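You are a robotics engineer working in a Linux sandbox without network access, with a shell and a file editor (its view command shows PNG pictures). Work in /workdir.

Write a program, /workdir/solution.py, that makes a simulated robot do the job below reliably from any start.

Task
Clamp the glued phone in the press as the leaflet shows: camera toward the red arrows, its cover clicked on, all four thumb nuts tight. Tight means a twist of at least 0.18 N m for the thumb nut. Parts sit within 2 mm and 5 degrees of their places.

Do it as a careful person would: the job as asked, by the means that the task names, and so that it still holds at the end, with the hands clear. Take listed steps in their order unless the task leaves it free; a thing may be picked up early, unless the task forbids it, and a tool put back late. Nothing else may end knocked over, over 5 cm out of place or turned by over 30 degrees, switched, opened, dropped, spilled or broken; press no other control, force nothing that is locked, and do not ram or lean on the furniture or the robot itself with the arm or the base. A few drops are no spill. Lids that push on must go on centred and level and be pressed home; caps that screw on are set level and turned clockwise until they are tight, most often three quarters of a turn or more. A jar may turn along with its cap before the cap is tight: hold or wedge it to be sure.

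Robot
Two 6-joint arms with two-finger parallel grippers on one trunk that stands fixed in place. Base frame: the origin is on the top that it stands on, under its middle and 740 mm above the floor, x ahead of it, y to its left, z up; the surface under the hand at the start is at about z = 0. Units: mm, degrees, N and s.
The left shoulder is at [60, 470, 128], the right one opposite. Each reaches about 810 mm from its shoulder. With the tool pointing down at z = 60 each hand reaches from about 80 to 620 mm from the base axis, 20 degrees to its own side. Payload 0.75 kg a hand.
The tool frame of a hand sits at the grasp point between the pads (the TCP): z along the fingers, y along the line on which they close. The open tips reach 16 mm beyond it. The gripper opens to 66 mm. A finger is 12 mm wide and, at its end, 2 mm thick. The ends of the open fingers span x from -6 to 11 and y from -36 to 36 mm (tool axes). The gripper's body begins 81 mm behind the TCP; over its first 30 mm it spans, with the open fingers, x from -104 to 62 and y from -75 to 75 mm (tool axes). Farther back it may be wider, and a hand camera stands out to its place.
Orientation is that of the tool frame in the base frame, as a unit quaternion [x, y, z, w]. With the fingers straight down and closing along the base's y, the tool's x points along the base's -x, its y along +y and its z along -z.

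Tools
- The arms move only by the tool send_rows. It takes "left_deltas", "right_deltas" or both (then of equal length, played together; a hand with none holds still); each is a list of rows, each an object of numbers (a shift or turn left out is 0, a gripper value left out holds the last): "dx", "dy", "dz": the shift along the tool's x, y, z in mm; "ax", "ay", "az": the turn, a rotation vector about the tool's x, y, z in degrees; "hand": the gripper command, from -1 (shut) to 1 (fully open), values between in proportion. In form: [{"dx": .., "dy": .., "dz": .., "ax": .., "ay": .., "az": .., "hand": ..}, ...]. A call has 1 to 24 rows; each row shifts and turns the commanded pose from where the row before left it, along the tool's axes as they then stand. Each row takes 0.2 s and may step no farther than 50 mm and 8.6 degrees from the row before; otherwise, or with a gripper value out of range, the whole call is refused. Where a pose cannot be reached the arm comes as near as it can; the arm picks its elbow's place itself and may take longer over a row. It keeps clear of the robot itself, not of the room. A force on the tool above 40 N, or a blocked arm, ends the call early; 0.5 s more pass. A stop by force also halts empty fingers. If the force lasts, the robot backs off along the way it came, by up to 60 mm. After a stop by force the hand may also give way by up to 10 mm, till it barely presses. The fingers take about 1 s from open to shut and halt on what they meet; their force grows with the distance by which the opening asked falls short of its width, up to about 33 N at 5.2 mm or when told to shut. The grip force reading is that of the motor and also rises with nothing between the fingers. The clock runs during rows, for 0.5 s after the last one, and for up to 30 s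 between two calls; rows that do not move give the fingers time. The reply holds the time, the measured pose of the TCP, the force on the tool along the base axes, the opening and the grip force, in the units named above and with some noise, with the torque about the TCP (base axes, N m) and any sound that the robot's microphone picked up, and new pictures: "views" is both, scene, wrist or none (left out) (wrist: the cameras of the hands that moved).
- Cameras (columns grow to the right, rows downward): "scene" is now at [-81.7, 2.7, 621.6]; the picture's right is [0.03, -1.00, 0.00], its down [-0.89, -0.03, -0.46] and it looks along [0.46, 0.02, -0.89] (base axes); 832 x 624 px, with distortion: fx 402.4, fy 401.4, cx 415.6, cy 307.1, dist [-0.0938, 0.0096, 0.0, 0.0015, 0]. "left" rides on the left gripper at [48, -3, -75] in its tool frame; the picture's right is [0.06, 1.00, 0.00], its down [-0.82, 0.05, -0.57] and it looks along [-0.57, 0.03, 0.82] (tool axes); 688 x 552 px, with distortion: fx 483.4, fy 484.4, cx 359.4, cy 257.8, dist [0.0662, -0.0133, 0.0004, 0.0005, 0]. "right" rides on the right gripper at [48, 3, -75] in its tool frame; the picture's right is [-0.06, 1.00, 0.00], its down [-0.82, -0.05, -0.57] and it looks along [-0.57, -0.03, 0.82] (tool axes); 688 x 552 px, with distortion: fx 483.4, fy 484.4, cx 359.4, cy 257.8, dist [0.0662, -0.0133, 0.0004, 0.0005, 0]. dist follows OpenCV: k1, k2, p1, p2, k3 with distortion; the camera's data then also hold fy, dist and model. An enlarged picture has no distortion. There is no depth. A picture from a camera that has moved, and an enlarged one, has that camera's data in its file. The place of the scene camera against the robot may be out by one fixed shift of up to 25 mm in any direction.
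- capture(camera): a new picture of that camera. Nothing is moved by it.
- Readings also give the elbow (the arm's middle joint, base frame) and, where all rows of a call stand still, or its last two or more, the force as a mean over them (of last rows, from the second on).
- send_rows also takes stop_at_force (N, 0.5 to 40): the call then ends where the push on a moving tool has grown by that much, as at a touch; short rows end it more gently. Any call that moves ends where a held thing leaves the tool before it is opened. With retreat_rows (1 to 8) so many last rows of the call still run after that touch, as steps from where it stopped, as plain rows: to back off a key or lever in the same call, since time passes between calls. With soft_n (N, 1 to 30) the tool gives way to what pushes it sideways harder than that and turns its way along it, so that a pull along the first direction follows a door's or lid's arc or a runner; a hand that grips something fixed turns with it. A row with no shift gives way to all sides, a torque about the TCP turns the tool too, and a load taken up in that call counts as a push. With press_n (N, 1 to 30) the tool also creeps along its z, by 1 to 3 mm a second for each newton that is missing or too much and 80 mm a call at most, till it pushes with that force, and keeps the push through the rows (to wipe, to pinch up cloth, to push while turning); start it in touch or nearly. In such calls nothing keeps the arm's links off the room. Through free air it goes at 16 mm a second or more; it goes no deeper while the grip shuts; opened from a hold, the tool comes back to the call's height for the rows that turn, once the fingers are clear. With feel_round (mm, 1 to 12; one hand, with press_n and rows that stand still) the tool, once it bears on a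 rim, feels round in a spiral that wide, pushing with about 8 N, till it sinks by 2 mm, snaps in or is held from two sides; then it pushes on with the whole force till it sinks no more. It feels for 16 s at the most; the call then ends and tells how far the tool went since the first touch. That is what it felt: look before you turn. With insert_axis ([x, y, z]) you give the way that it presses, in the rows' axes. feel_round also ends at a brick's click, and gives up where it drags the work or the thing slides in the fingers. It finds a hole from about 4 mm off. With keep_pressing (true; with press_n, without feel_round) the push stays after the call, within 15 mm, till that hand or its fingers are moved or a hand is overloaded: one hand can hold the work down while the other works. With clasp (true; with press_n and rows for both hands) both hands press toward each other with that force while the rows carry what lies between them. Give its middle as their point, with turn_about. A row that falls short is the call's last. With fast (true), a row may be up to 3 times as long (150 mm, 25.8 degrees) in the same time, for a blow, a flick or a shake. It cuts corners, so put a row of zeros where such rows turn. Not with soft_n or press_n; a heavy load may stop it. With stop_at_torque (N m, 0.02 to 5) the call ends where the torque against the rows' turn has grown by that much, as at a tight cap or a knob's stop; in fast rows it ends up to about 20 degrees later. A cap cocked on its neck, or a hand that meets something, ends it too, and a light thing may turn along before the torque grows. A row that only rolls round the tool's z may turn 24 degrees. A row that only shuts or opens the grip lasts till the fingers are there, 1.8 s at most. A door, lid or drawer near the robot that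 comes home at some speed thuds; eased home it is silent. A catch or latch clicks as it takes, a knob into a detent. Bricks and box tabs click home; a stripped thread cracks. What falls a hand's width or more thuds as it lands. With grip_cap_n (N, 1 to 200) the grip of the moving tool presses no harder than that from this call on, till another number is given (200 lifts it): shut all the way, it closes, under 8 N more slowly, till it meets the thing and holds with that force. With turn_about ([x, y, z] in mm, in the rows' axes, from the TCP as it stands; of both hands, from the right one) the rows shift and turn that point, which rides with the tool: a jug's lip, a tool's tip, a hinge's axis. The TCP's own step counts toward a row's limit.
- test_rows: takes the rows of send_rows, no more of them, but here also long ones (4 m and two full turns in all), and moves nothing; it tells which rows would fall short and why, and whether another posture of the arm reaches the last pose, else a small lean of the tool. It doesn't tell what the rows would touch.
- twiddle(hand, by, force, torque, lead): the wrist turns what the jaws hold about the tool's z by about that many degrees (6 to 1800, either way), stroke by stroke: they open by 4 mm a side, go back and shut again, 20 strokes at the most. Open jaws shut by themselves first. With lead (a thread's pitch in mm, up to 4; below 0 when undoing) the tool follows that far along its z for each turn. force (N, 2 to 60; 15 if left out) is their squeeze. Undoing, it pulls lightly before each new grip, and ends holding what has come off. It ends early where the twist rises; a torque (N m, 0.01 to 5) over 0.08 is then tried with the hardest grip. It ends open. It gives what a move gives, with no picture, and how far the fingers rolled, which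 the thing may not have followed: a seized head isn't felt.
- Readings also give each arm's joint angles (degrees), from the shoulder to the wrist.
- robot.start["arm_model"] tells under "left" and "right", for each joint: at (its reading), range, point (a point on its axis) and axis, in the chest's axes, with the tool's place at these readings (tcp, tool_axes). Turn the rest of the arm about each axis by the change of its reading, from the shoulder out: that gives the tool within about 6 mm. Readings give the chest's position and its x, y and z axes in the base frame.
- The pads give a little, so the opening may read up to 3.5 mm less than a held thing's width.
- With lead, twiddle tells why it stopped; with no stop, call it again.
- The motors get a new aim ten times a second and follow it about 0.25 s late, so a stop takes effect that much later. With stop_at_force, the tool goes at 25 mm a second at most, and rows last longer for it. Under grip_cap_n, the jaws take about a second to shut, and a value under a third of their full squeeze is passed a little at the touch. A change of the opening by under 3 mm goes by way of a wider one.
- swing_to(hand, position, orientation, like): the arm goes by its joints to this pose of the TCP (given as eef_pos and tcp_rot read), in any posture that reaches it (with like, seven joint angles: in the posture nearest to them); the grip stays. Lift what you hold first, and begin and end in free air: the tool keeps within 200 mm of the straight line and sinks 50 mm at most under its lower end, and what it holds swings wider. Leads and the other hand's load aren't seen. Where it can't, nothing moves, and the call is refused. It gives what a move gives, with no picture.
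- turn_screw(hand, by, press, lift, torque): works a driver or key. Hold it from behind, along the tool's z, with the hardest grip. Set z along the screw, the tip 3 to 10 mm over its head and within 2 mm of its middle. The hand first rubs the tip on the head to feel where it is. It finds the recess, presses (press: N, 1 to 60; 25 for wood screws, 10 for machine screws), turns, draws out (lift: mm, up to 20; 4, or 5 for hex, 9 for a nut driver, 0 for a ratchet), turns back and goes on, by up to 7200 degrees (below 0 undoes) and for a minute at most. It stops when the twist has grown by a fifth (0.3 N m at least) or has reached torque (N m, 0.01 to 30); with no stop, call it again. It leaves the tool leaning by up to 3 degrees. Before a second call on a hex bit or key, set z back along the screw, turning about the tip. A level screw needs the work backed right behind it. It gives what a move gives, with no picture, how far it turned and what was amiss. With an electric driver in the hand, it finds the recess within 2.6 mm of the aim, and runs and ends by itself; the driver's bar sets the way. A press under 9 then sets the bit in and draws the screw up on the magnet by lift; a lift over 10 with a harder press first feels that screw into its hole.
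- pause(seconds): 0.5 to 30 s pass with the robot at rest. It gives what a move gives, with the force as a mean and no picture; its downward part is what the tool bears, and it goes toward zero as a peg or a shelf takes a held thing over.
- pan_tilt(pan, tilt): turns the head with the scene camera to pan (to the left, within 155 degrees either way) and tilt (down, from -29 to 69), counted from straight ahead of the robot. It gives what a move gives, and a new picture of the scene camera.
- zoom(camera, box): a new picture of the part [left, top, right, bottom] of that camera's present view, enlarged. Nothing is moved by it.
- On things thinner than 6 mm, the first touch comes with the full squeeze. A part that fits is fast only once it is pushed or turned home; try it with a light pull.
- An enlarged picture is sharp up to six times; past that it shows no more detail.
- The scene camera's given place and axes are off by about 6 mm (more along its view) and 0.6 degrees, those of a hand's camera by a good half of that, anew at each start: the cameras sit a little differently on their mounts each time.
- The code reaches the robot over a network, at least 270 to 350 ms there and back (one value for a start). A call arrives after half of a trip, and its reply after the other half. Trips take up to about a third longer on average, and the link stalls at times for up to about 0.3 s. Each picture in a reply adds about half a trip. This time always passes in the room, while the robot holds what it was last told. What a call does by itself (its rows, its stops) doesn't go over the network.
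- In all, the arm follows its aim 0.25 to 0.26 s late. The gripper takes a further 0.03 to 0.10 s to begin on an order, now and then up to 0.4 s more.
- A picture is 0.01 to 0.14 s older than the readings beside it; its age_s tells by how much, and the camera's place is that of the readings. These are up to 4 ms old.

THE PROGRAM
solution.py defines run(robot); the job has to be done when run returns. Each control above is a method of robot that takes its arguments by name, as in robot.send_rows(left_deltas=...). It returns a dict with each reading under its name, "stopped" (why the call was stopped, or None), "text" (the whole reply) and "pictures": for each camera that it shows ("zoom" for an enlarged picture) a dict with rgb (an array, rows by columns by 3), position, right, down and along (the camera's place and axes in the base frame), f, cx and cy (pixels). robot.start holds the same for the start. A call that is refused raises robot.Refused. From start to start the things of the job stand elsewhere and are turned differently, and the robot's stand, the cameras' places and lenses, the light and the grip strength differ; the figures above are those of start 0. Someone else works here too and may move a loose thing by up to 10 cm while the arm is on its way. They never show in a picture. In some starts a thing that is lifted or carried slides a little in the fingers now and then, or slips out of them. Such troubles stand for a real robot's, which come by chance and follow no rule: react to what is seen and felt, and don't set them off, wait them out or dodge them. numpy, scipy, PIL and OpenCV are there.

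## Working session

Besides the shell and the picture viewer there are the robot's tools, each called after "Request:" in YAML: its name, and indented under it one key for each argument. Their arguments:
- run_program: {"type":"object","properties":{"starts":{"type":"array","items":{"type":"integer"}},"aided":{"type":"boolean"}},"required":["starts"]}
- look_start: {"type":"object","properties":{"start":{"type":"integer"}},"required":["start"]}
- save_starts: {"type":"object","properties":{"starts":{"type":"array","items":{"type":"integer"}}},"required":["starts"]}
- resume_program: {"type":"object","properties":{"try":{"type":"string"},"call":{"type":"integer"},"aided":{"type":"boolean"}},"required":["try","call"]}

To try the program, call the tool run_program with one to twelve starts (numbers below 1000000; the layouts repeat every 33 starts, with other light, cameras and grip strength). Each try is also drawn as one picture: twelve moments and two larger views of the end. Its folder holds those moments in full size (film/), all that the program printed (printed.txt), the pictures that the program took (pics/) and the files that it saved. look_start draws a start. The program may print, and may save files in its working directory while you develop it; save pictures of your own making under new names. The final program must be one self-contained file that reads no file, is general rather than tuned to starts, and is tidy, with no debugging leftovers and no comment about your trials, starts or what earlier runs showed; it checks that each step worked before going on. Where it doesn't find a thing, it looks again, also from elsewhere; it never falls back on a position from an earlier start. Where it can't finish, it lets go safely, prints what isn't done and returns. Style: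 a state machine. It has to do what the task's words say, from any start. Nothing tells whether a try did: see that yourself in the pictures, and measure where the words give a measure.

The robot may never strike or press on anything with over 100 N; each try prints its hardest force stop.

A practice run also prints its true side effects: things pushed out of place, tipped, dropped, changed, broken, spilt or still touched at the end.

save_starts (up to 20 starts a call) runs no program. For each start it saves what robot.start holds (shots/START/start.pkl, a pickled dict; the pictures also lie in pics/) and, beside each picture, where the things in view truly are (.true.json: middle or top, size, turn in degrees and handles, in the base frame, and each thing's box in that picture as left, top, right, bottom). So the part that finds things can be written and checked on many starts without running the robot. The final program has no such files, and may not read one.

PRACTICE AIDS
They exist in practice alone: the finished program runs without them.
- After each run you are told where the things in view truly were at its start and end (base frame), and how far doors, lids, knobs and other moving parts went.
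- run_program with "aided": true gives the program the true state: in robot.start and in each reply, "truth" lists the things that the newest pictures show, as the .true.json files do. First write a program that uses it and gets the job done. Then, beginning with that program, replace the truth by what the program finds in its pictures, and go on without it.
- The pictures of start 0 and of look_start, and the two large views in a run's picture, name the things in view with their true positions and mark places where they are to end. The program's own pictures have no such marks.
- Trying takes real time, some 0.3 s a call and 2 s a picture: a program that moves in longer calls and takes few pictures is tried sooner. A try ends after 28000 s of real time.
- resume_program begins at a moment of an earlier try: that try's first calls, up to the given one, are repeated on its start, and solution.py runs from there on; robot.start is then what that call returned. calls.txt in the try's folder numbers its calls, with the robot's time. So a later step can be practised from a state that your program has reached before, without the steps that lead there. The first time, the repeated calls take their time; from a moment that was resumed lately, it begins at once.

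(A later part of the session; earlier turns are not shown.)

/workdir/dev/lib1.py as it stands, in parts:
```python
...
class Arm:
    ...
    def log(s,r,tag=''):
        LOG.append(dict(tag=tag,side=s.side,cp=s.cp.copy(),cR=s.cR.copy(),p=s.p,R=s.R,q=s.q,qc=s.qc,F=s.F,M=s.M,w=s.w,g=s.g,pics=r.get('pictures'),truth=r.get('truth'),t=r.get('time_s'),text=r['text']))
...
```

```bash
cd /workdir; ls; ls dev runs
```

```text
dev
pics
runs
shots
solution.py
start0
tmp
dev:
a1.py
ba.py
ba2.py
cal.py
e1.py
e2.py
e3.py
e4.py
e5.py
fing.py
kin.py
lib0.py
lib1.py
plot.py
vis0.py

runs:
003_start0
004_start0
005_start1
005_start4
005_start6
006_start1
006_start2
007_start1
008_start1
```

```bash
cd /workdir; cat dev/lib1.py; cat dev/vis0.py
```

```text
import numpy as np, cv2, pickle, time
from scipy.spatial.transform import Rotation as Rot
DOWN=np.diag([-1.,1,-1]); J=[0,1,3,4,5,6]
def rz(d): return Rot.from_euler('z',d,degrees=True).as_matrix()
def rv(v): return cv2.Rodrigues(np.radians(np.asarray(v,float)))[0]
def logr(R): return Rot.from_matrix(R).as_rotvec(degrees=True)
LOG=[]
f2=lambda v:np.array2string(np.array(v),precision=2,suppress_small=True,floatmode='fixed',max_line_width=200)
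class Kin:
    def __init__(s,start,side):
        m=start['arm_model'][side]
        c=np.array([0,0,127.9])
        s.at=np.array(m['at'])[J]; s.pt=np.array(m['point'])[J]+c; s.ax=np.array(m['axis'])[J]
        s.ax/=np.linalg.norm(s.ax,axis=1)[:,None]
        s.tcp=np.array(m['tcp'])+c; s.R=Rot.from_matrix(np.array(m['tool_axes']).T).as_matrix()
    def fk(s,q,jac=False):
        R=np.eye(3);t=np.zeros(3);A=[];P=[]
        for i in range(6):
            A.append(R@s.ax[i]);P.append(R@s.pt[i]+t)
            Ri=rv(s.ax[i]*(q[i]-s.at[i])); t=t+R@(s.pt[i]-Ri@s.pt[i]); R=R@Ri
        p=R@s.tcp+t; Rt=R@s.R
        if not jac: return p,Rt
        A=np.array(A);P=np.array(P)
        return p,Rt,np.vstack([np.cross(A,p-P).T*np.pi/180,A.T])
    def ik(s,p,R,q):
        q=np.array(q,float)
        for _ in range(60):
            p0,R0,Jm=s.fk(q,True)
            d=np.linalg.solve(Jm,np.r_[p-p0,logr(R@R0.T)]); m=np.abs(d).max()
            if m<1e-4: return q
            q+=d*min(1,12/m)
        return None
class Arm:
    def __init__(s,robot,side):
        s.robot,s.side=robot,side; s.K=Kin(robot.start,side)
        s.read(robot.start); s.cp,s.cR=s.p.copy(),s.R.copy(); s.qc=s.q.copy()
        s.lo=np.array([-.25,-.35,-1,-.4,-.3,-.45]); s.hi=np.array([.25,1.9,.7,.4,.65,.45])
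    def read(s,r):
        s.p=np.array(r[s.side+'_eef_pos'],float); s.R=Rot.from_quat(r[s.side+'_tcp_rot']).as_matrix()
        q=np.array(r[s.side+'_joint angles'])[J]; s.qraw=q
        p,R,Jm=s.K.fk(q,True); w=np.r_[[1/.1]*3,[1/.05]*3]
        A=np.vstack([Jm*w[:,None],np.eye(6)/.035]); b=np.r_[np.r_[s.p-p,logr(s.R@R.T)]*w,np.zeros(6)]
        s.q=q+np.linalg.lstsq(A,b,rcond=None)[0]
        s.F=np.array(r[s.side+'_wrist_force']); s.M=np.array(r[s.side+'_moment'])
        s.w=r[s.side+'_gripper_width']; s.g=r[s.side+'_grip_force']; s.r=r
    def rows(s,ways,step=40,turn=8):
        rows=[];p0,R0=s.cp,s.cR
        for p,R in ways:
            p=np.array(p,float)
            w=logr(R0.T@R); n=max(1,int(np.ceil(max(np.linalg.norm(p-p0)/step,np.linalg.norm(w)/turn))))
            for i in range(n):
                d=(R0@rv(w*i/n)).T@(p-p0)/n
                rows.append(dict(zip(('dx','dy','dz','ax','ay','az'),map(float,(*d,*(w/n))))))
            p0,R0=p,R
        return rows
    def go(s,p,R=None,hand=None,step=40,turn=8,via=(),hold=0,tag='',**kw):
        R=s.cR if R is None else R
        rows=s.rows(list(via)+[(p,R)],step,turn)+[{'dx':0.} for _ in range(hold)]
        if hand is not None: rows[0]['hand']=hand
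        while rows:
            part,rows=rows[:24],rows[24:]
            k=dict(kw)
            if rows: k.pop('views',None)
            r=s.robot.send_rows(**{s.side+'_deltas':part},**k)
            s.read(r)
            bad=r['stopped'] or 'out of reach' in r['text']
            if bad:
                print('STOP',r['stopped'],[x for x in r['text'].split('\n') if 'reach' in x]); break
        if bad: s.cp,s.cR=s.p.copy(),s.R.copy()
        else: s.cp,s.cR=np.array(p,float),R
        s.qc=s.K.ik(s.cp,s.cR,s.q)
        s.log(r,tag)
        return r
    def aim(s,p,R,dead=.03,**kw):
        qt=s.K.ik(np.array(p,float),R,s.q)
        d=qt-s.q; e=s.q-s.qc
        lag=np.where(d>dead,s.lo,np.where(d<-dead,s.hi,(s.lo+s.hi)/2))
        q0=s.q.copy()
        r=s.go(*s.K.fk(qt-lag),**kw)
        e=s.q-s.qc
        return qt,d,lag,e,s.q-q0
    def log(s,r,tag=''):
        LOG.append(dict(tag=tag,side=s.side,cp=s.cp.copy(),cR=s.cR.copy(),p=s.p,R=s.R,q=s.q,qc=s.qc,F=s.F,M=s.M,w=s.w,g=s.g,pics=r.get('pictures'),truth=r.get('truth'),t=r.get('time_s'),text=r['text']))
def save(): pickle.dump(LOG,open('log.pkl','wb'))
import numpy as np, cv2
def rv(v): return cv2.Rodrigues(np.radians(np.asarray(v,float)))[0]
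def logr(R):
    from scipy.spatial.transform import Rotation as Rot
    return Rot.from_matrix(R).as_rotvec(degrees=True)
LUM=np.array([1,1,1.])/3; RED=np.array([1,-.5,-.5])
class View:
    def __init__(s,pic):
        s.rgb=np.asarray(pic['rgb'],np.float32); s.h,s.w=s.rgb.shape[:2]
        A=np.array([pic['right'],pic['down'],pic['along']],float).T
        u,_,vt=np.linalg.svd(A); s.R=u@vt; s.p=np.array(pic['position'],float)
        s.f=np.array([pic['f'],pic.get('fy',pic['f'])]); s.c=np.array([pic['cx'],pic['cy']])
        s.k=np.array(pic.get('dist',[0]*5),float)
    def pix(s,X):
        z=np.maximum(X[...,2],1); x,y=X[...,0]/z,X[...,1]/z
        r=x*x+y*y; k=s.k; rc=np.minimum(r,2.5); g=1+rc*(k[0]+rc*(k[1]+rc*k[4]))
        return np.stack([x*g+2*k[2]*x*y+k[3]*(r+2*x*x),y*g+k[2]*(r+2*y*y)+2*k[3]*x*y],-1)*s.f+s.c
    def at(s,uv,img=None):
        uv=uv.astype(np.float32)
        return cv2.remap(s.rgb if img is None else img,uv[...,0],uv[...,1],cv2.INTER_LINEAR,borderMode=cv2.BORDER_REPLICATE)
def outline(view,V,gap=5):
    uv=view.pix(V); h=cv2.convexHull((V[:,:2]/np.maximum(V[:,2:],1)*1000).astype(np.float32),returnPoints=False)[:,0]
    i,j=h,np.roll(h,-1); L=np.linalg.norm(uv[j]-uv[i],axis=1); c=np.r_[0,np.cumsum(L)]
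    n=int(np.clip(c[-1]/gap,8,400)); s=(np.arange(n)+.5)*c[-1]/n; k=np.searchsorted(c,s)-1
    fr=(s-c[k])/L[k]; i,j=i[k],j[k]
    P=V[i]+(V[j]-V[i])*fr[:,None]; u=view.pix(P); t=view.pix(P+(V[j]-V[i])*.01)-u; t/=np.linalg.norm(t,axis=1)[:,None]+1e-12
    nn=np.c_[t[:,1],-t[:,0]]
    corner=(L[k]>8)&(np.minimum(fr,1-fr)*L[k]<2)
    return i,j,fr,u,nn,P[:,2],~corner
def seek(view,u,n,w,reach):
    s=np.arange(-reach-2,reach+2.01,.5); t=np.c_[-n[:,1],n[:,0]]
    pr=sum(view.at(u[:,None]+n[:,None]*s[None,:,None]+t[:,None]*o) for o in (-1.2,0,1.2))/3
    pr=(pr*w[:,None]).sum(-1); g=pr[:,:-4]-pr[:,4:]; s=s[2:-2]
    g=cv2.GaussianBlur(g,(5,1),1.0)
    peak=(g[:,1:-1]>=g[:,:-2])&(g[:,1:-1]>g[:,2:])
    k=np.argmax(np.where(peak,g[:,1:-1],0)*np.exp(-.5*(s[1:-1]/reach)**2),1)+1; r=np.arange(len(u))
    a,b,c=g[r,k-1],g[r,k],g[r,k+1]
    return s[k]+.25*(a-c)/np.minimum(a-2*b+c,-1e-6),np.where(peak[r,k-1],b,0)
def hull_mask(view,V,grow,mask=None):
    mask=np.zeros((view.h,view.w),np.uint8) if mask is None else mask
    h=cv2.convexHull(np.clip(view.pix(V),-4000,4000).astype(np.int32))
    cv2.fillConvexPoly(mask,h,1)
    if grow: cv2.polylines(mask,[h],True,1,2*grow+1)
    return mask
def box(x0,x1,y0,y1,z0,z1): return np.array([[x,y,z] for x in (x0,x1) for y in (y0,y1) for z in (z0,z1)],float)
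def circle(x,y,z,r,n=32):
    a=np.arange(n)*2*np.pi/n; return np.c_[x+r*np.cos(a),y+r*np.sin(a),np.full(n,float(z))]
```

```bash
cd /workdir; cat dev/ba.py; cat dev/cal.py; cat dev/e5.py
```

```text
import sys,pickle; sys.path.insert(0,'dev')
from vis0 import *
from scipy.optimize import least_squares
np.set_printoptions(precision=2,suppress=True,floatmode='fixed',linewidth=200)
G0=dict(px=80,py=65,pt=10,gx=50,gl=5,gy=30,gw=6,gh=10,gc=2,gH=12,ex=62.5,ew=6,el=16,ax0=60,ax1=77,ay=50,aw=9,sx=35,sy=48,sh=50,sr=3,sc=1.3,st=1.7)
def bodies(g):
    B=[(box(-g['px'],g['px'],-g['py'],g['py'],-g['pt'],0),LUM,'plate')]
    def block(x0,x1,y0,y1): 
        c=g['gc']; return np.vstack([box(x0,x1,y0,y1,0,g['gh']),box(x0+c,x1-c,y0+c,y1-c,g['gh'],g['gH'])[1::2]])
    for b in (1,-1):
        B.append((np.array([[g['ax1'],b*g['ay'],0],[g['ax0'],b*g['ay']+g['aw'],0],[g['ax0'],b*g['ay']-g['aw'],0]]),RED,'arrow'))
        B.append((block(g['ex'],g['ex']+g['ew'],-g['el'],g['el'])*[b,1,1],RED if b>0 else -LUM,'end'))
        for a in (1,-1):
            B.append((block(g['gx']-g['gl'],g['gx']+g['gl'],g['gy'],g['gy']+g['gw'])*[a,b,1],-LUM,'guide'))
    for b in (1,-1):
        for a in (1,-1):
            x,y=a*g['sx'],b*g['sy']
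            B.append((np.vstack([circle(x,y,0,g['sr']),circle(x,y,g['sh']-g['sc'],g['sr']),circle(x,y,g['sh'],g['st'])]),None,'stud'))
    return B
def fingermask(v):
    m=np.zeros((v.h,v.w),np.uint8)
    lum=cv2.blur(v.rgb.mean(-1),(3,3))
    cv2.fillPoly(m,[np.array([[0,190],[215,135],[235,200],[125,552],[0,552]]),np.array([[688,160],[505,120],[490,190],[630,552],[688,552]])],1)
    return m
def measure(v,R,p,g,reach,mask,coarse=False):
    B=bodies(g); out=[]
    Vs=[(b[0]-p)@R for b in B]
    for k,(b,V) in enumerate(zip(B,Vs)):
        i,j,fr,u,n,z,ok=outline(v,V,4 if k else 8)
        m=mask.copy()
        for k2,V2 in enumerate(Vs):
            if k2!=k and k2>0 and (B[k2][2]=='stud' or b[2] in('plate','arrow')): hull_mask(v,V2,3,m)
        ok&=(u[:,0]>3)&(u[:,0]<v.w-4)&(u[:,1]>3)&(u[:,1]<v.h-4)
        ok[ok]=m[u[ok,1].astype(int),u[ok,0].astype(int)]==0
        if b[2]=='plate':
            P=b[0][i]+(b[0][j]-b[0][i])*fr[:,None]; ok&=P[:,2]>-.01
        if not ok.any(): continue
        i,j,fr,u,n=i[ok],j[ok],fr[ok],u[ok],n[ok]
        if b[1] is None:
            if reach>3: continue
            s1,g1=seek(v,u,n,np.tile(LUM,(len(u),1)),reach); s2,g2=seek(v,u,n,np.tile(-LUM,(len(u),1)),reach)
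            s=np.where(g1>g2,s1,s2); gg=np.maximum(g1,g2)
        elif coarse: out.append((u,n,b[1])); continue
        else: s,gg=seek(v,u,n,np.tile(b[1],(len(u),1)),reach)
        ok=gg>12
        out.append((k,i[ok],j[ok],fr[ok],(u+n*s[:,None])[ok],n[ok]))
    return out
def resid(v,R,p,B,M):
    return np.concatenate([((v.pix((B[k][0][i]+(B[k][0][j]-B[k][0][i])*fr[:,None]-p)@R)-u)*n).sum(1) for k,i,j,fr,u,n in M])
def solve(v,R,p,g,mask):
    M=measure(v,R,p,g,9,mask*0,True)
    im=cv2.GaussianBlur(v.rgb,(0,0),3); S=np.mgrid[-90:91:3,-90:91:3].reshape(2,-1).T; sc=0
    for u,n,w in M:
        ch=im@w.astype(np.float32); U=u[None]+S[:,None]
        d=np.clip(v.at(U-n*3,ch)-v.at(U+n*3,ch),-25,25)*(v.at(U,mask)==0)
        sc=sc+d.sum(1)
    s=S[np.argmax(sc)]; R=R@rv(np.degrees([s[1]/v.f[0],-s[0]/v.f[0],0]))
    B=bodies(g)
    for reach in (16,10,6,3,3):
        M=measure(v,R,p,g,reach,mask)
        x=least_squares(lambda x:np.r_[resid(v,R@rv(x[:3]),p+x[3:],B,M),x/[3,3,3,10,10,10]],np.zeros(6),loss='cauchy',f_scale=reach/5).x
        R,p=R@rv(x[:3]),p+x[3:]
    r=resid(v,R,p,B,M)
    return R,p,r
if __name__=='__main__':
    D=[]
    for st,y0 in ((1,26),(6,76),(4,-24)):
        for l in pickle.load(open(f'runs/005_start{st}/log.pkl','rb')):
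            if l['tag'] not in('pic','zoom'): continue
            v=View(list(l['pics'].values())[0]); C=np.array([307,y0,16.])
            mask=fingermask(v) if l['tag']=='pic' else np.zeros((v.h,v.w),np.uint8)
            R,p,r=solve(v,v.R,v.p-C,G0,mask)
            print(st,l['side'],len(r),np.median(np.abs(r)).round(2),'drot',logr(R@v.R.T),'dp',p+C-v.p)
            D.append(dict(st=st,l=l,v=v,R=R,p=p,mask=mask,C=C,ok=np.median(np.abs(r))<.7 and len(r)>150))
    g=dict(G0); keys=[k for k in g if k not in('sy','pt')]
    E=[d for d in D if d['ok']]
    for it in range(3):
        H=np.eye(len(keys))*.5; b=np.array([(g[k]-G0[k])*.5 for k in keys]); B=bodies(g); Bk=[bodies({**g,k:g[k]+.01}) for k in keys]
        for d in E:
            v,R,p=d['v'],d['R'],d['p']; M=measure(v,R,p,g,3,d['mask']); r=resid(v,R,p,B,M)
            Jg=np.array([(resid(v,R,p,Bx,M)-r)/.01 for Bx in Bk]).T
            Jp=np.array([(resid(v,R@rv(x[:3]),p+x[3:],B,M)-r)/.01 for x in np.eye(6)*.01]).T
            w=1/(1+(r/.5)**2); Hp=Jp.T@(Jp*w[:,None]); Hx=Jg.T@(Jp*w[:,None])
            H+=Jg.T@(Jg*w[:,None])-Hx@np.linalg.solve(Hp,Hx.T); b+=Jg.T@(w*r)-Hx@np.linalg.solve(Hp,Jp.T@(w*r))
        x=-np.linalg.solve(H,b)*1.3
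        for k,a in zip(keys,x): g[k]+=a
        print({k:round(float(a),2) for k,a in g.items()})
        B=bodies(g); med=[]
        for d in E:
            v,R,p=d['v'],d['R'],d['p']; M=measure(v,R,p,g,3,d['mask'])
            x=least_squares(lambda x:resid(v,R@rv(x[:3]),p+x[3:],B,M),np.zeros(6),loss='cauchy',f_scale=.5).x
            d['R'],d['p']=R@rv(x[:3]),p+x[3:]; med.append(np.median(np.abs(resid(v,d['R'],d['p'],B,M))))
        print(np.mean(med))
    for d in D: d.pop('v'); d['l']=dict(d['l'])
    pickle.dump((g,D),open('tmp/ba.pkl','wb'))
import sys,pickle; sys.path.insert(0,'dev')
from lib1 import *
from scipy.optimize import least_squares
np.set_printoptions(precision=2,suppress=True,floatmode='fixed',linewidth=200)
g,D=pickle.load(open('tmp/ba.pkl','rb'))
def camR(pic):
    A=np.array([pic['right'],pic['down'],pic['along']],float).T
    u,_,vt=np.linalg.svd(A); return u@vt
def chain(K,q):
    R=np.eye(3);t=np.zeros(3);P=[];A=[]
    for i in range(6):
        A.append(R@K.ax[i]);P.append(R@K.pt[i]+t)
        Ri=rv(K.ax[i]*(q[i]-K.at[i])); t=t+R@(K.pt[i]-Ri@K.pt[i]); R=R@Ri
    return np.array(P),np.array(A),R@K.tcp+t
def torque(K,q):
    P,A,tcp=chain(K,q)
    ms=[(1,(P[1]+P[2])/2*.4+P[2]*.6,.8),(2,(P[2]+P[4])/2,.7),(5,P[4]*.6+tcp*.4,.9)]
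    return np.array([sum(np.cross((c-P[j])/1000,[0,0,-9.81*m])@A[j] for k,c,m in ms if k>=j) for j in range(6)])
for mode in sys.argv[1:]:
  print('=====',mode)
  for st in (1,6,4):
    start=pickle.load(open(f'shots/{st}/start.pkl','rb'))
    K={s:Kin(start,s) for s in('left','right')}
    E=[d for d in D if d['st']==st and d['l']['tag']=='pic']
    for d in E:
        l=d['l']; pic=l['pics'][l['side']]; p,R=K[l['side']].fk(l['q'])
        d['m']=(R.T@(pic['position']-p),R.T@camR(pic)); d['tq']=torque(K[l['side']],l['q'])
    N=24
    def res(x,show=False):
        out=[]
        for d in E:
            s=d['l']['side']; a=x[4:4+N] if s=='left' else x[4+N:]
            q=d['l']['q']+a[:6]
            if 's' in mode: q=q+a[12:18]*d['tq']
            if 'b' in mode: q=q+a[18:24]*np.tanh((d['l']['q']-d['l']['qc'])/.2)
            p,R=K[s].fk(q)
            cp=p+R@(d['m'][0]+a[6:9]); cR=R@rv(a[9:12])@d['m'][1]
            W=rz(x[3]); mp=d['C']+x[:3]+W@d['p']; mR=W@d['R']
            # compare at a point 120 mm along the view
            r=np.r_[(mp+mR[:,2]*120)-(cp+cR[:,2]*120),logr(mR@cR.T)]
            out.append(r/[.3,.3,.3,.12,.12,.12])
            if show and 'v' in mode: print(s,r)
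        if show: print(st,'rms',np.sqrt(np.mean(np.square(out),0))*[.3,.3,.3,.12,.12,.12])
        pri=np.r_[[2.5]*6,[2.5]*3,[.3]*3,[.3]*6,[.3]*6]
        return np.r_[np.concatenate(out),x[:4]/[5,5,3,1],x[4:]/np.r_[pri,pri]]
    x=least_squares(res,np.zeros(4+2*N)).x; res(x,True)
    print(' press',x[:4])
    for a in (x[4:4+N],x[4+N:]): print(' off',a[:6],'mount',a[6:12],'sag',a[12:18] if 's' in mode else '','back',a[18:] if 'b' in mode else '')
def aim(s,qt,dead=.04,k=.6,**kw):
    d=qt-s.q; up,dn=d>dead,d<-dead
    lag=np.where(up,s.lo,np.where(dn,s.hi,(s.lo+s.hi)/2))
    q0=s.q.copy()
    s.go(*s.K.fk(qt-lag),**kw)
    miss=s.q-qt
    s.lo=s.lo+k*miss*up; s.hi=s.hi+k*miss*dn
    mid=(s.lo+s.hi)/2; s.lo=np.minimum(s.lo,mid-.05); s.hi=np.maximum(s.hi,mid+.05)
    return d,s.q-q0
def run(robot):
    L,R=Arm(robot,'left'),Arm(robot,'right')
    out=open('out.txt','w')
    rng=np.random.default_rng(2)
    L.go([340,290,220],DOWN)
    A=R
    r=robot.swing_to(hand='right',position=[300,-60,150],orientation=[0,1,0,0]); A.read(r); A.cp=np.array([300,-60,150.]); A.cR=DOWN
    A.lo=np.array([-.12,-.45,-.45,-.3,-.25,-.2]); A.hi=np.array([.2,1.6,.45,.1,.45,.3])
    for i in range(12):
        t=np.array([300,-70,100])+rng.normal(0,[30,20,3])
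        aim(A,A.K.ik(t+[0,0,25],DOWN,A.q),k=.3)
        d,m=aim(A,A.K.ik(t,DOWN,A.q),k=.4,step=13,hold=i%2)
        print('full',f2(A.p-t),f2(logr(A.R@DOWN.T)),f2(A.q-A.qc),file=out)
        for k in range(4):
            if k==3: t=t-[0,0,4]
            p,_,Jm=A.K.fk(A.q,True)
            js=[1,3,4]; dq=np.zeros(6); dq[js]=np.linalg.solve(Jm[:3][:,js],t-p)
            d,m=aim(A,A.q+dq,dead=np.array([1,.06,1,.07,.07,1]),hold=i%2)
            print('   fine',f2(A.K.fk(A.q)[0]-t),'asked',f2(d[js]),'moved',f2(m),file=out)
    print(f2(A.lo),f2(A.hi),file=out)
    out.close()
```

```bash
cd /workdir; ls start0/pics tmp pics; cat dev/fing.py | head -80; cat solution.py | tail -40; cat start0/pics/000_scene.json; cat shots/0/pics/000_scene.true.json | head -c 2500
```

```text
pics:

start0/pics:
000_left.json
000_left.png
000_right.json
000_right.png
000_scene.json
000_scene.png

tmp:
a.jpg
a.png
b.png
ba.pkl
m0.jpg
m12.jpg
m18.jpg
m24.jpg
m30.jpg
m6.jpg
import sys,pickle; sys.path.insert(0,'dev')
from lib1 import *
from vis0 import View,outline,seek,LUM
from scipy.optimize import least_squares
np.set_printoptions(precision=2,suppress=True,floatmode='fixed',linewidth=200)
MO={(1,'left'):[-0.79,0.75,-0.18,-0.28,-0.11,-0.04],(1,'right'):[-2.89,0.41,2.56,-0.03,-0.02,-0.01],(6,'left'):[2.47,-0.61,2.53,-0.06,-0.38,0.03],(6,'right'):[2.23,-2.39,2.33,-0.12,0.06,0],(4,'left'):[2.64,-0.22,1.25,-0.2,0.18,0.05],(4,'right'):[-1.25,-2.13,1.10,-0.11,-0.17,-0.01]}
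def finger(g,w,s):
    xn,xf,yi,t,xn2,yo2,xf2,yi2,zf=g
    V=np.array([[xn,yi,16],[xn,yi+t,16],[xf,yi,zf],[xf,yi+t,zf],[xn2,yo2,-10],[xn2,yi2,-10],[xf2,yi2,-10],[xf2,yo2,-10]])
    return (V+[0,w/2,0])*[1,s,1]
cams={}
for st in (1,6,4):
    start=pickle.load(open(f'shots/{st}/start.pkl','rb'))
    for l in pickle.load(open(f'runs/005_start{st}/log.pkl','rb')):
        if l['tag'] in('fingers','pic') and l['w']>10:
            s=l['side']; v=View(l['pics'][s]); v.rgb=(v.rgb/255)**1.0*255; p,R=Kin(start,s).fk(l['q']); m=np.array(MO[st,s])
            c=cams.setdefault((st,s),dict(V=[],p=[],R=[]))
            c['p'].append(R.T@(v.p-p)+m[:3]); c['R']=rv(m[3:])@R.T@v.R
            if len(c['V'])<7: c['V'].append((v,l['w']))
for c in cams.values(): c['p']=np.mean(c['p'],0); print(c['p'])
g0=np.array([6,-4,-.8,1.5,13,14,-8,0,16]); x=np.r_[g0,np.zeros(6*len(cams))]
def verts(x,n,c,w,s): a=x[9+6*n:15+6*n]; return (finger(x[:9],w,s)-c['p']-a[:3])@(rv(a[3:])@c['R'])
for reach in (20,12,8,5,3,3):
    M=[]
    for n,c in enumerate(cams.values()):
        for v,w in c['V']:
            for s in (1,-1):
                i,j,fr,u,nn,z,ok=outline(v,verts(x,n,c,w,s),4)
                F=finger(x[:9],w,s); P=F[i]+(F[j]-F[i])*fr[:,None]
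                ok&=(P[:,2]>-3)
                d,gg=seek(v,u,nn,np.tile(-LUM,(len(u),1)),reach); ok&=gg>20
                M.append((n,c,v,w,s,i[ok],j[ok],fr[ok],(u+nn*d[:,None])[ok],nn[ok]))
    def res(x):
        o=[]
        for n,c,v,w,s,i,j,fr,u,nn in M:
            V=verts(x,n,c,w,s); o.append(((v.pix(V[i]+(V[j]-V[i])*fr[:,None])-u)*nn).sum(1))
        return np.concatenate(o)
    def full(x):
        r=res(x); k=reach/5
        return np.r_[np.sign(r)*k*np.sqrt(np.log1p((r/k)**2)),(x[:9]-g0)/5,x[9:]/np.tile([.15,.15,.8,.06,.06,.06],len(cams))*.7]
    x=least_squares(full,x,max_nfev=8).x
    print(x[:9],np.median(np.abs(res(x))),len(res(x)))
print(x[9:].reshape(-1,6))
        qt=s.K.ik(np.array(p,float),R,s.q)
        d=qt-s.q; e=s.q-s.qc
        lag=np.where(d>dead,s.lo,np.where(d<-dead,s.hi,(s.lo+s.hi)/2))
        q0=s.q.copy()
        r=s.go(*s.K.fk(qt-lag),**kw)
        e=s.q-s.qc
        return qt,d,lag,e,s.q-q0
    def log(s,r,tag=''):
        LOG.append(dict(tag=tag,side=s.side,cp=s.cp.copy(),cR=s.cR.copy(),p=s.p,R=s.R,q=s.q,qc=s.qc,F=s.F,M=s.M,w=s.w,g=s.g,pics=r.get('pictures'),truth=r.get('truth'),t=r.get('time_s'),text=r['text']))
def save(): pickle.dump(LOG,open('log.pkl','wb'))
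def aim(s,qt,dead=.04,k=.6,**kw):
    d=qt-s.q; up,dn=d>dead,d<-dead
    lag=np.where(up,s.lo,np.where(dn,s.hi,(s.lo+s.hi)/2))
    q0=s.q.copy()
    s.go(*s.K.fk(qt-lag),**kw)
    miss=s.q-qt
    s.lo=s.lo+k*miss*up; s.hi=s.hi+k*miss*dn
    mid=(s.lo+s.hi)/2; s.lo=np.minimum(s.lo,mid-.05); s.hi=np.maximum(s.hi,mid+.05)
    return d,s.q-q0
def run(robot):
    L,R=Arm(robot,'left'),Arm(robot,'right')
    out=open('out.txt','w')
    rng=np.random.default_rng(2)
    L.go([340,290,220],DOWN)
    A=R
    r=robot.swing_to(hand='right',position=[300,-60,150],orientation=[0,1,0,0]); A.read(r); A.cp=np.array([300,-60,150.]); A.cR=DOWN
    A.lo=np.array([-.12,-.45,-.45,-.3,-.25,-.2]); A.hi=np.array([.2,1.6,.45,.1,.45,.3])
    for i in range(12):
        t=np.array([300,-70,100])+rng.normal(0,[30,20,3])
        aim(A,A.K.ik(t+[0,0,25],DOWN,A.q),k=.3)
        d,m=aim(A,A.K.ik(t,DOWN,A.q),k=.4,step=13,hold=i%2)
        print('full',f2(A.p-t),f2(logr(A.R@DOWN.T)),f2(A.q-A.qc),file=out)
        for k in range(4):
            if k==3: t=t-[0,0,4]
            p,_,Jm=A.K.fk(A.q,True)
            js=[1,3,4]; dq=np.zeros(6); dq[js]=np.linalg.solve(Jm[:3][:,js],t-p)
            d,m=aim(A,A.q+dq,dead=np.array([1,.06,1,.07,.07,1]),hold=i%2)
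            print('   fine',f2(A.K.fk(A.q)[0]-t),'asked',f2(d[js]),'moved',f2(m),file=out)
    print(f2(A.lo),f2(A.hi),file=out)
    out.close()
{"position": [-81.7, 2.7, 621.6], "right": [0.0345, -0.9994, 0.0], "down": [-0.8851, -0.0306, -0.4645], "along": [0.4642, 0.016, -0.8856], "f": 402.4, "cx": 415.6, "cy": 307.1, "fy": 401.4, "dist": [-0.0938, 0.0096, 0.0, 0.0015, 0], "model": "radial", "age_s": 0.047}{"time_s": 0.0, "things": [{"name": "green press pad", "centre": [263.0, 117.0, 17.0], "size": [59.0, 124.0, 6.0], "yaw": -90.0, "tilt": 0, "foot_top_z": [14.0, 20.0], "box": [338, 261, 379, 326]}, {"name": "glued phone", "centre": [407.0, 117.0, 18.0], "size": [59.0, 124.0, 8.0], "yaw": -90.0, "tilt": 0, "foot_top_z": [14.0, 22.0], "box": [348, 199, 386, 255]}, {"name": "orange press pad", "centre": [490.0, 254.0, 10.0], "size": [54.0, 98.0, 10.0], "yaw": 84.0, "tilt": 6, "foot_top_z": [0.0, 20.0], "box": [285, 176, 325, 214]}, {"name": "press bar", "centre": [389.0, -211.0, 11.0], "size": [120.0, 22.0, 10.0], "yaw": -90.0, "tilt": 0, "foot_top_z": [6.0, 16.0], "box": [508, 236, 573, 251]}, {"name": "press bar", "centre": [445.0, -211.0, 11.0], "size": [120.0, 22.0, 10.0], "yaw": -90.0, "tilt": 0, "foot_top_z": [6.0, 16.0], "box": [506, 213, 569, 228]}, {"name": "stop sleeve", "centre": [183.0, -212.0, 12.0], "size": [14.0, 14.0, 25.0], "yaw": 98.0, "tilt": 0, "foot_top_z": [0.0, 25.0], "box": [546, 338, 560, 350]}, {"name": "buffer ring", "centre": [478.0, -296.0, 10.0], "size": [19.0, 19.0, 8.0], "yaw": -71.0, "tilt": 0, "foot_top_z": [6.0, 14.0], "box": [571, 206, 582, 215]}, {"name": "stop sleeve", "centre": [430.0, -58.0, 18.0], "size": [14.0, 14.0, 25.0], "yaw": 70.0, "tilt": 0, "foot_top_z": [6.0, 31.0], "box": [455, 213, 464, 227]}, {"name": "buffer ring", "centre":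 [450.0, -113.0, 10.0], "size": [19.0, 19.0, 8.0], "yaw": -58.0, "tilt": 0, "foot_top_z": [6.0, 14.0], "box": [482, 211, 492, 221]}, {"name": "stop sleeve", "centre": [61.0, -196.0, 12.0], "size": [14.0, 14.0, 25.0], "yaw": -11.0, "tilt": 0, "foot_top_z": [0.0, 25.0], "box": [543, 411, 558, 424]}, {"name": "buffer ring", "centre": [335.0, -284.0, 10.0], "size": [19.0, 19.0, 8.0], "yaw": -169.0, "tilt": 0, "foot_top_z": [6.0, 14.0], "box": [576, 264, 587, 275]}, {"name": "stop sleeve", "centre": [182.0, -137.0, 12.0], "size": [14.0, 14.0, 25.0], "yaw": -5.0, "tilt": 0, "foot_top_z": [0.0, 25.0], "box": [502, 336, 514, 350]}, {"name": "buffer ring", "centre": [125.0, -138.0, 4.0], "size": [19.0, 19.0, 8.0], "yaw": 147.0, "tilt": 0, "foot_top_z": [0.0, 8.0], "box": [503, 371, 516, 384]}, {"name": "white phone cover", "centre": [263.0, 220.0, 15.0], "size": [55.0, 120.0, 1.0], "yaw": -90.0, "tilt": 0, "foot_top_z": [14.0, 15.0], "box": [280, 261, 322, 322]}, {"name": "thumb nut", "centre": [107.0, 5.0, 7.0], "size": [26.0, 26.0, 14.0], "yaw": -178.0, "tilt": 0, "foot_top_z": [0.0, 14.0], "b
```

View /workdir/start0/pics/000_scene.png

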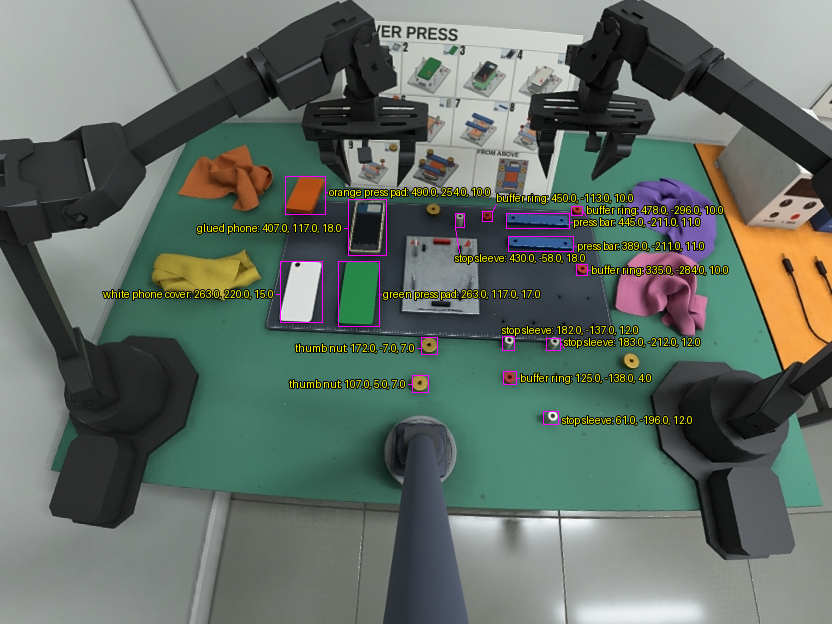

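```bash
cd /workdir; python3 -c "
import pickle,numpy as np
L=pickle.load(open('runs/005_start1/log.pkl','rb'))
for l in L:
    if l['tag'] in('zoom','scene') or (l['tag']=='pic' and l is L[3]):
        for k,p in l['pics'].items(): print(l['tag'],k,{a:(np.round(b,4).tolist() if a not in('rgb','model') else getattr(b,'shape',b)) for a,b in p.items()})
s=pickle.load(open('shots/1/start.pkl','rb'))
print(s.keys()); print(s['arm_model']['right'])
"; ls runs/005_start1 runs/005_start1/pics | head -50; cat runs/004_start0/calls.txt | head -20
```

```text
scene scene {'position': [-81.1, 0.1, 622.1], 'right': [0.0014, -1.0, 0.0], 'down': [-0.8824, -0.0013, -0.4705], 'along': [0.4705, 0.0007, -0.8824], 'f': 494.6, 'cx': 415.6, 'cy': 307.1, 'fy': 493.3, 'dist': [-0.0938, 0.0096, 0.0, 0.0015, 0.0], 'model': 'radial', 'age_s': 0.093, 'rgb': (624, 832, 3)}
zoom zoom {'position': [-81.1, 0.1, 622.1], 'right': [0.0014, -1.0, 0.0], 'down': [-0.8824, -0.0013, -0.4705], 'along': [0.4705, 0.0007, -0.8824], 'f': 2551.1, 'cx': 539.7, 'cy': 549.1, 'age_s': 0.064, 'rgb': (627, 832, 3)}
dict_keys(['stopped', 'text', 'time_s', 'left_eef_pos', 'left_tcp_rot', 'left_wrist_force', 'left_moment', 'left_gripper_width', 'left_grip_force', 'left_joint angles', 'left_elbow', 'right_eef_pos', 'right_tcp_rot', 'right_wrist_force', 'right_moment', 'right_gripper_width', 'right_grip_force', 'right_joint angles', 'right_elbow', 'chest position', 'chest axes', 'head pan, tilt', 'pictures', 'arm_model'])
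{'at': [40.47, 6.86, 0.0, 83.27, 0.13, 90.55, 40.31], 'range': [[-175.0, 175.0], [-104.0, 70.0], [0.0, 0.0], [2.0, 178.0], [-175.0, 175.0], [-105.0, 126.0], [-175.0, 175.0]], 'point': [[60.0, -470.0, -48.0], [60.0, -470.0, 0.0], [60.0, -470.0, 0.0], [132.2, -408.4, 290.8], [284.4, -278.6, 290.3], [360.5, -213.7, 290.1], [359.4, -214.3, 185.3]], 'axis': [[0.0, 0.0, 1.0], [-0.649, 0.7608, 0.0], [0.0, 0.0, 0.0], [-0.649, 0.7608, 0.0], [0.7608, 0.649, -0.0023], [-0.649, 0.7608, 0.0023], [-0.0105, -0.0059, -0.9999]], 'slides': [False, False, False, False, False, False, False], 'tcp': [358.5, -214.9, 90.4], 'tool_axes': [[-1.0, -0.002, 0.0097], [-0.002, 1.0, -0.0059], [-0.0097, -0.0059, -0.9999]]}
runs/005_start1:
calls.txt
film
film.png
log.pkl
pics
printed.txt
solution.py

runs/005_start1/pics:
000_left.json
000_left.png
000_right.json
000_right.png
000_scene.json
000_scene.png
002_right.json
002_right.png
003_right.json
003_right.png
005_right.json
005_right.png
006_right.json
006_right.png
007_right.json
007_right.png
026_right.json
026_right.png
028_right.json
028_right.png
029_right.json
029_right.png
030_right.json
030_right.png
032_right.json
032_right.png
033_right.json
033_right.png
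035_right.json
035_right.png
038_left.json
038_left.png
039_left.json
039_left.png
040_left.json
040_left.png
042_left.json
042_left.png
043_left.json
043_left.png
1 2.0 s send_rows
2 4.0 s send_rows
3 5.6 s send_rows
4 6.7 s send_rows
5 7.8 s send_rows
6 8.8 s send_rows
7 9.9 s send_rows
8 10.9 s send_rows
9 12.0 s send_rows
10 13.1 s send_rows
11 14.1 s send_rows
12 15.2 s send_rows
13 16.3 s send_rows
14 17.3 s send_rows
15 18.4 s send_rows
16 19.4 s send_rows
17 20.5 s send_rows
18 21.6 s send_rows
19 22.6 s send_rows
20 23.7 s send_rows
```

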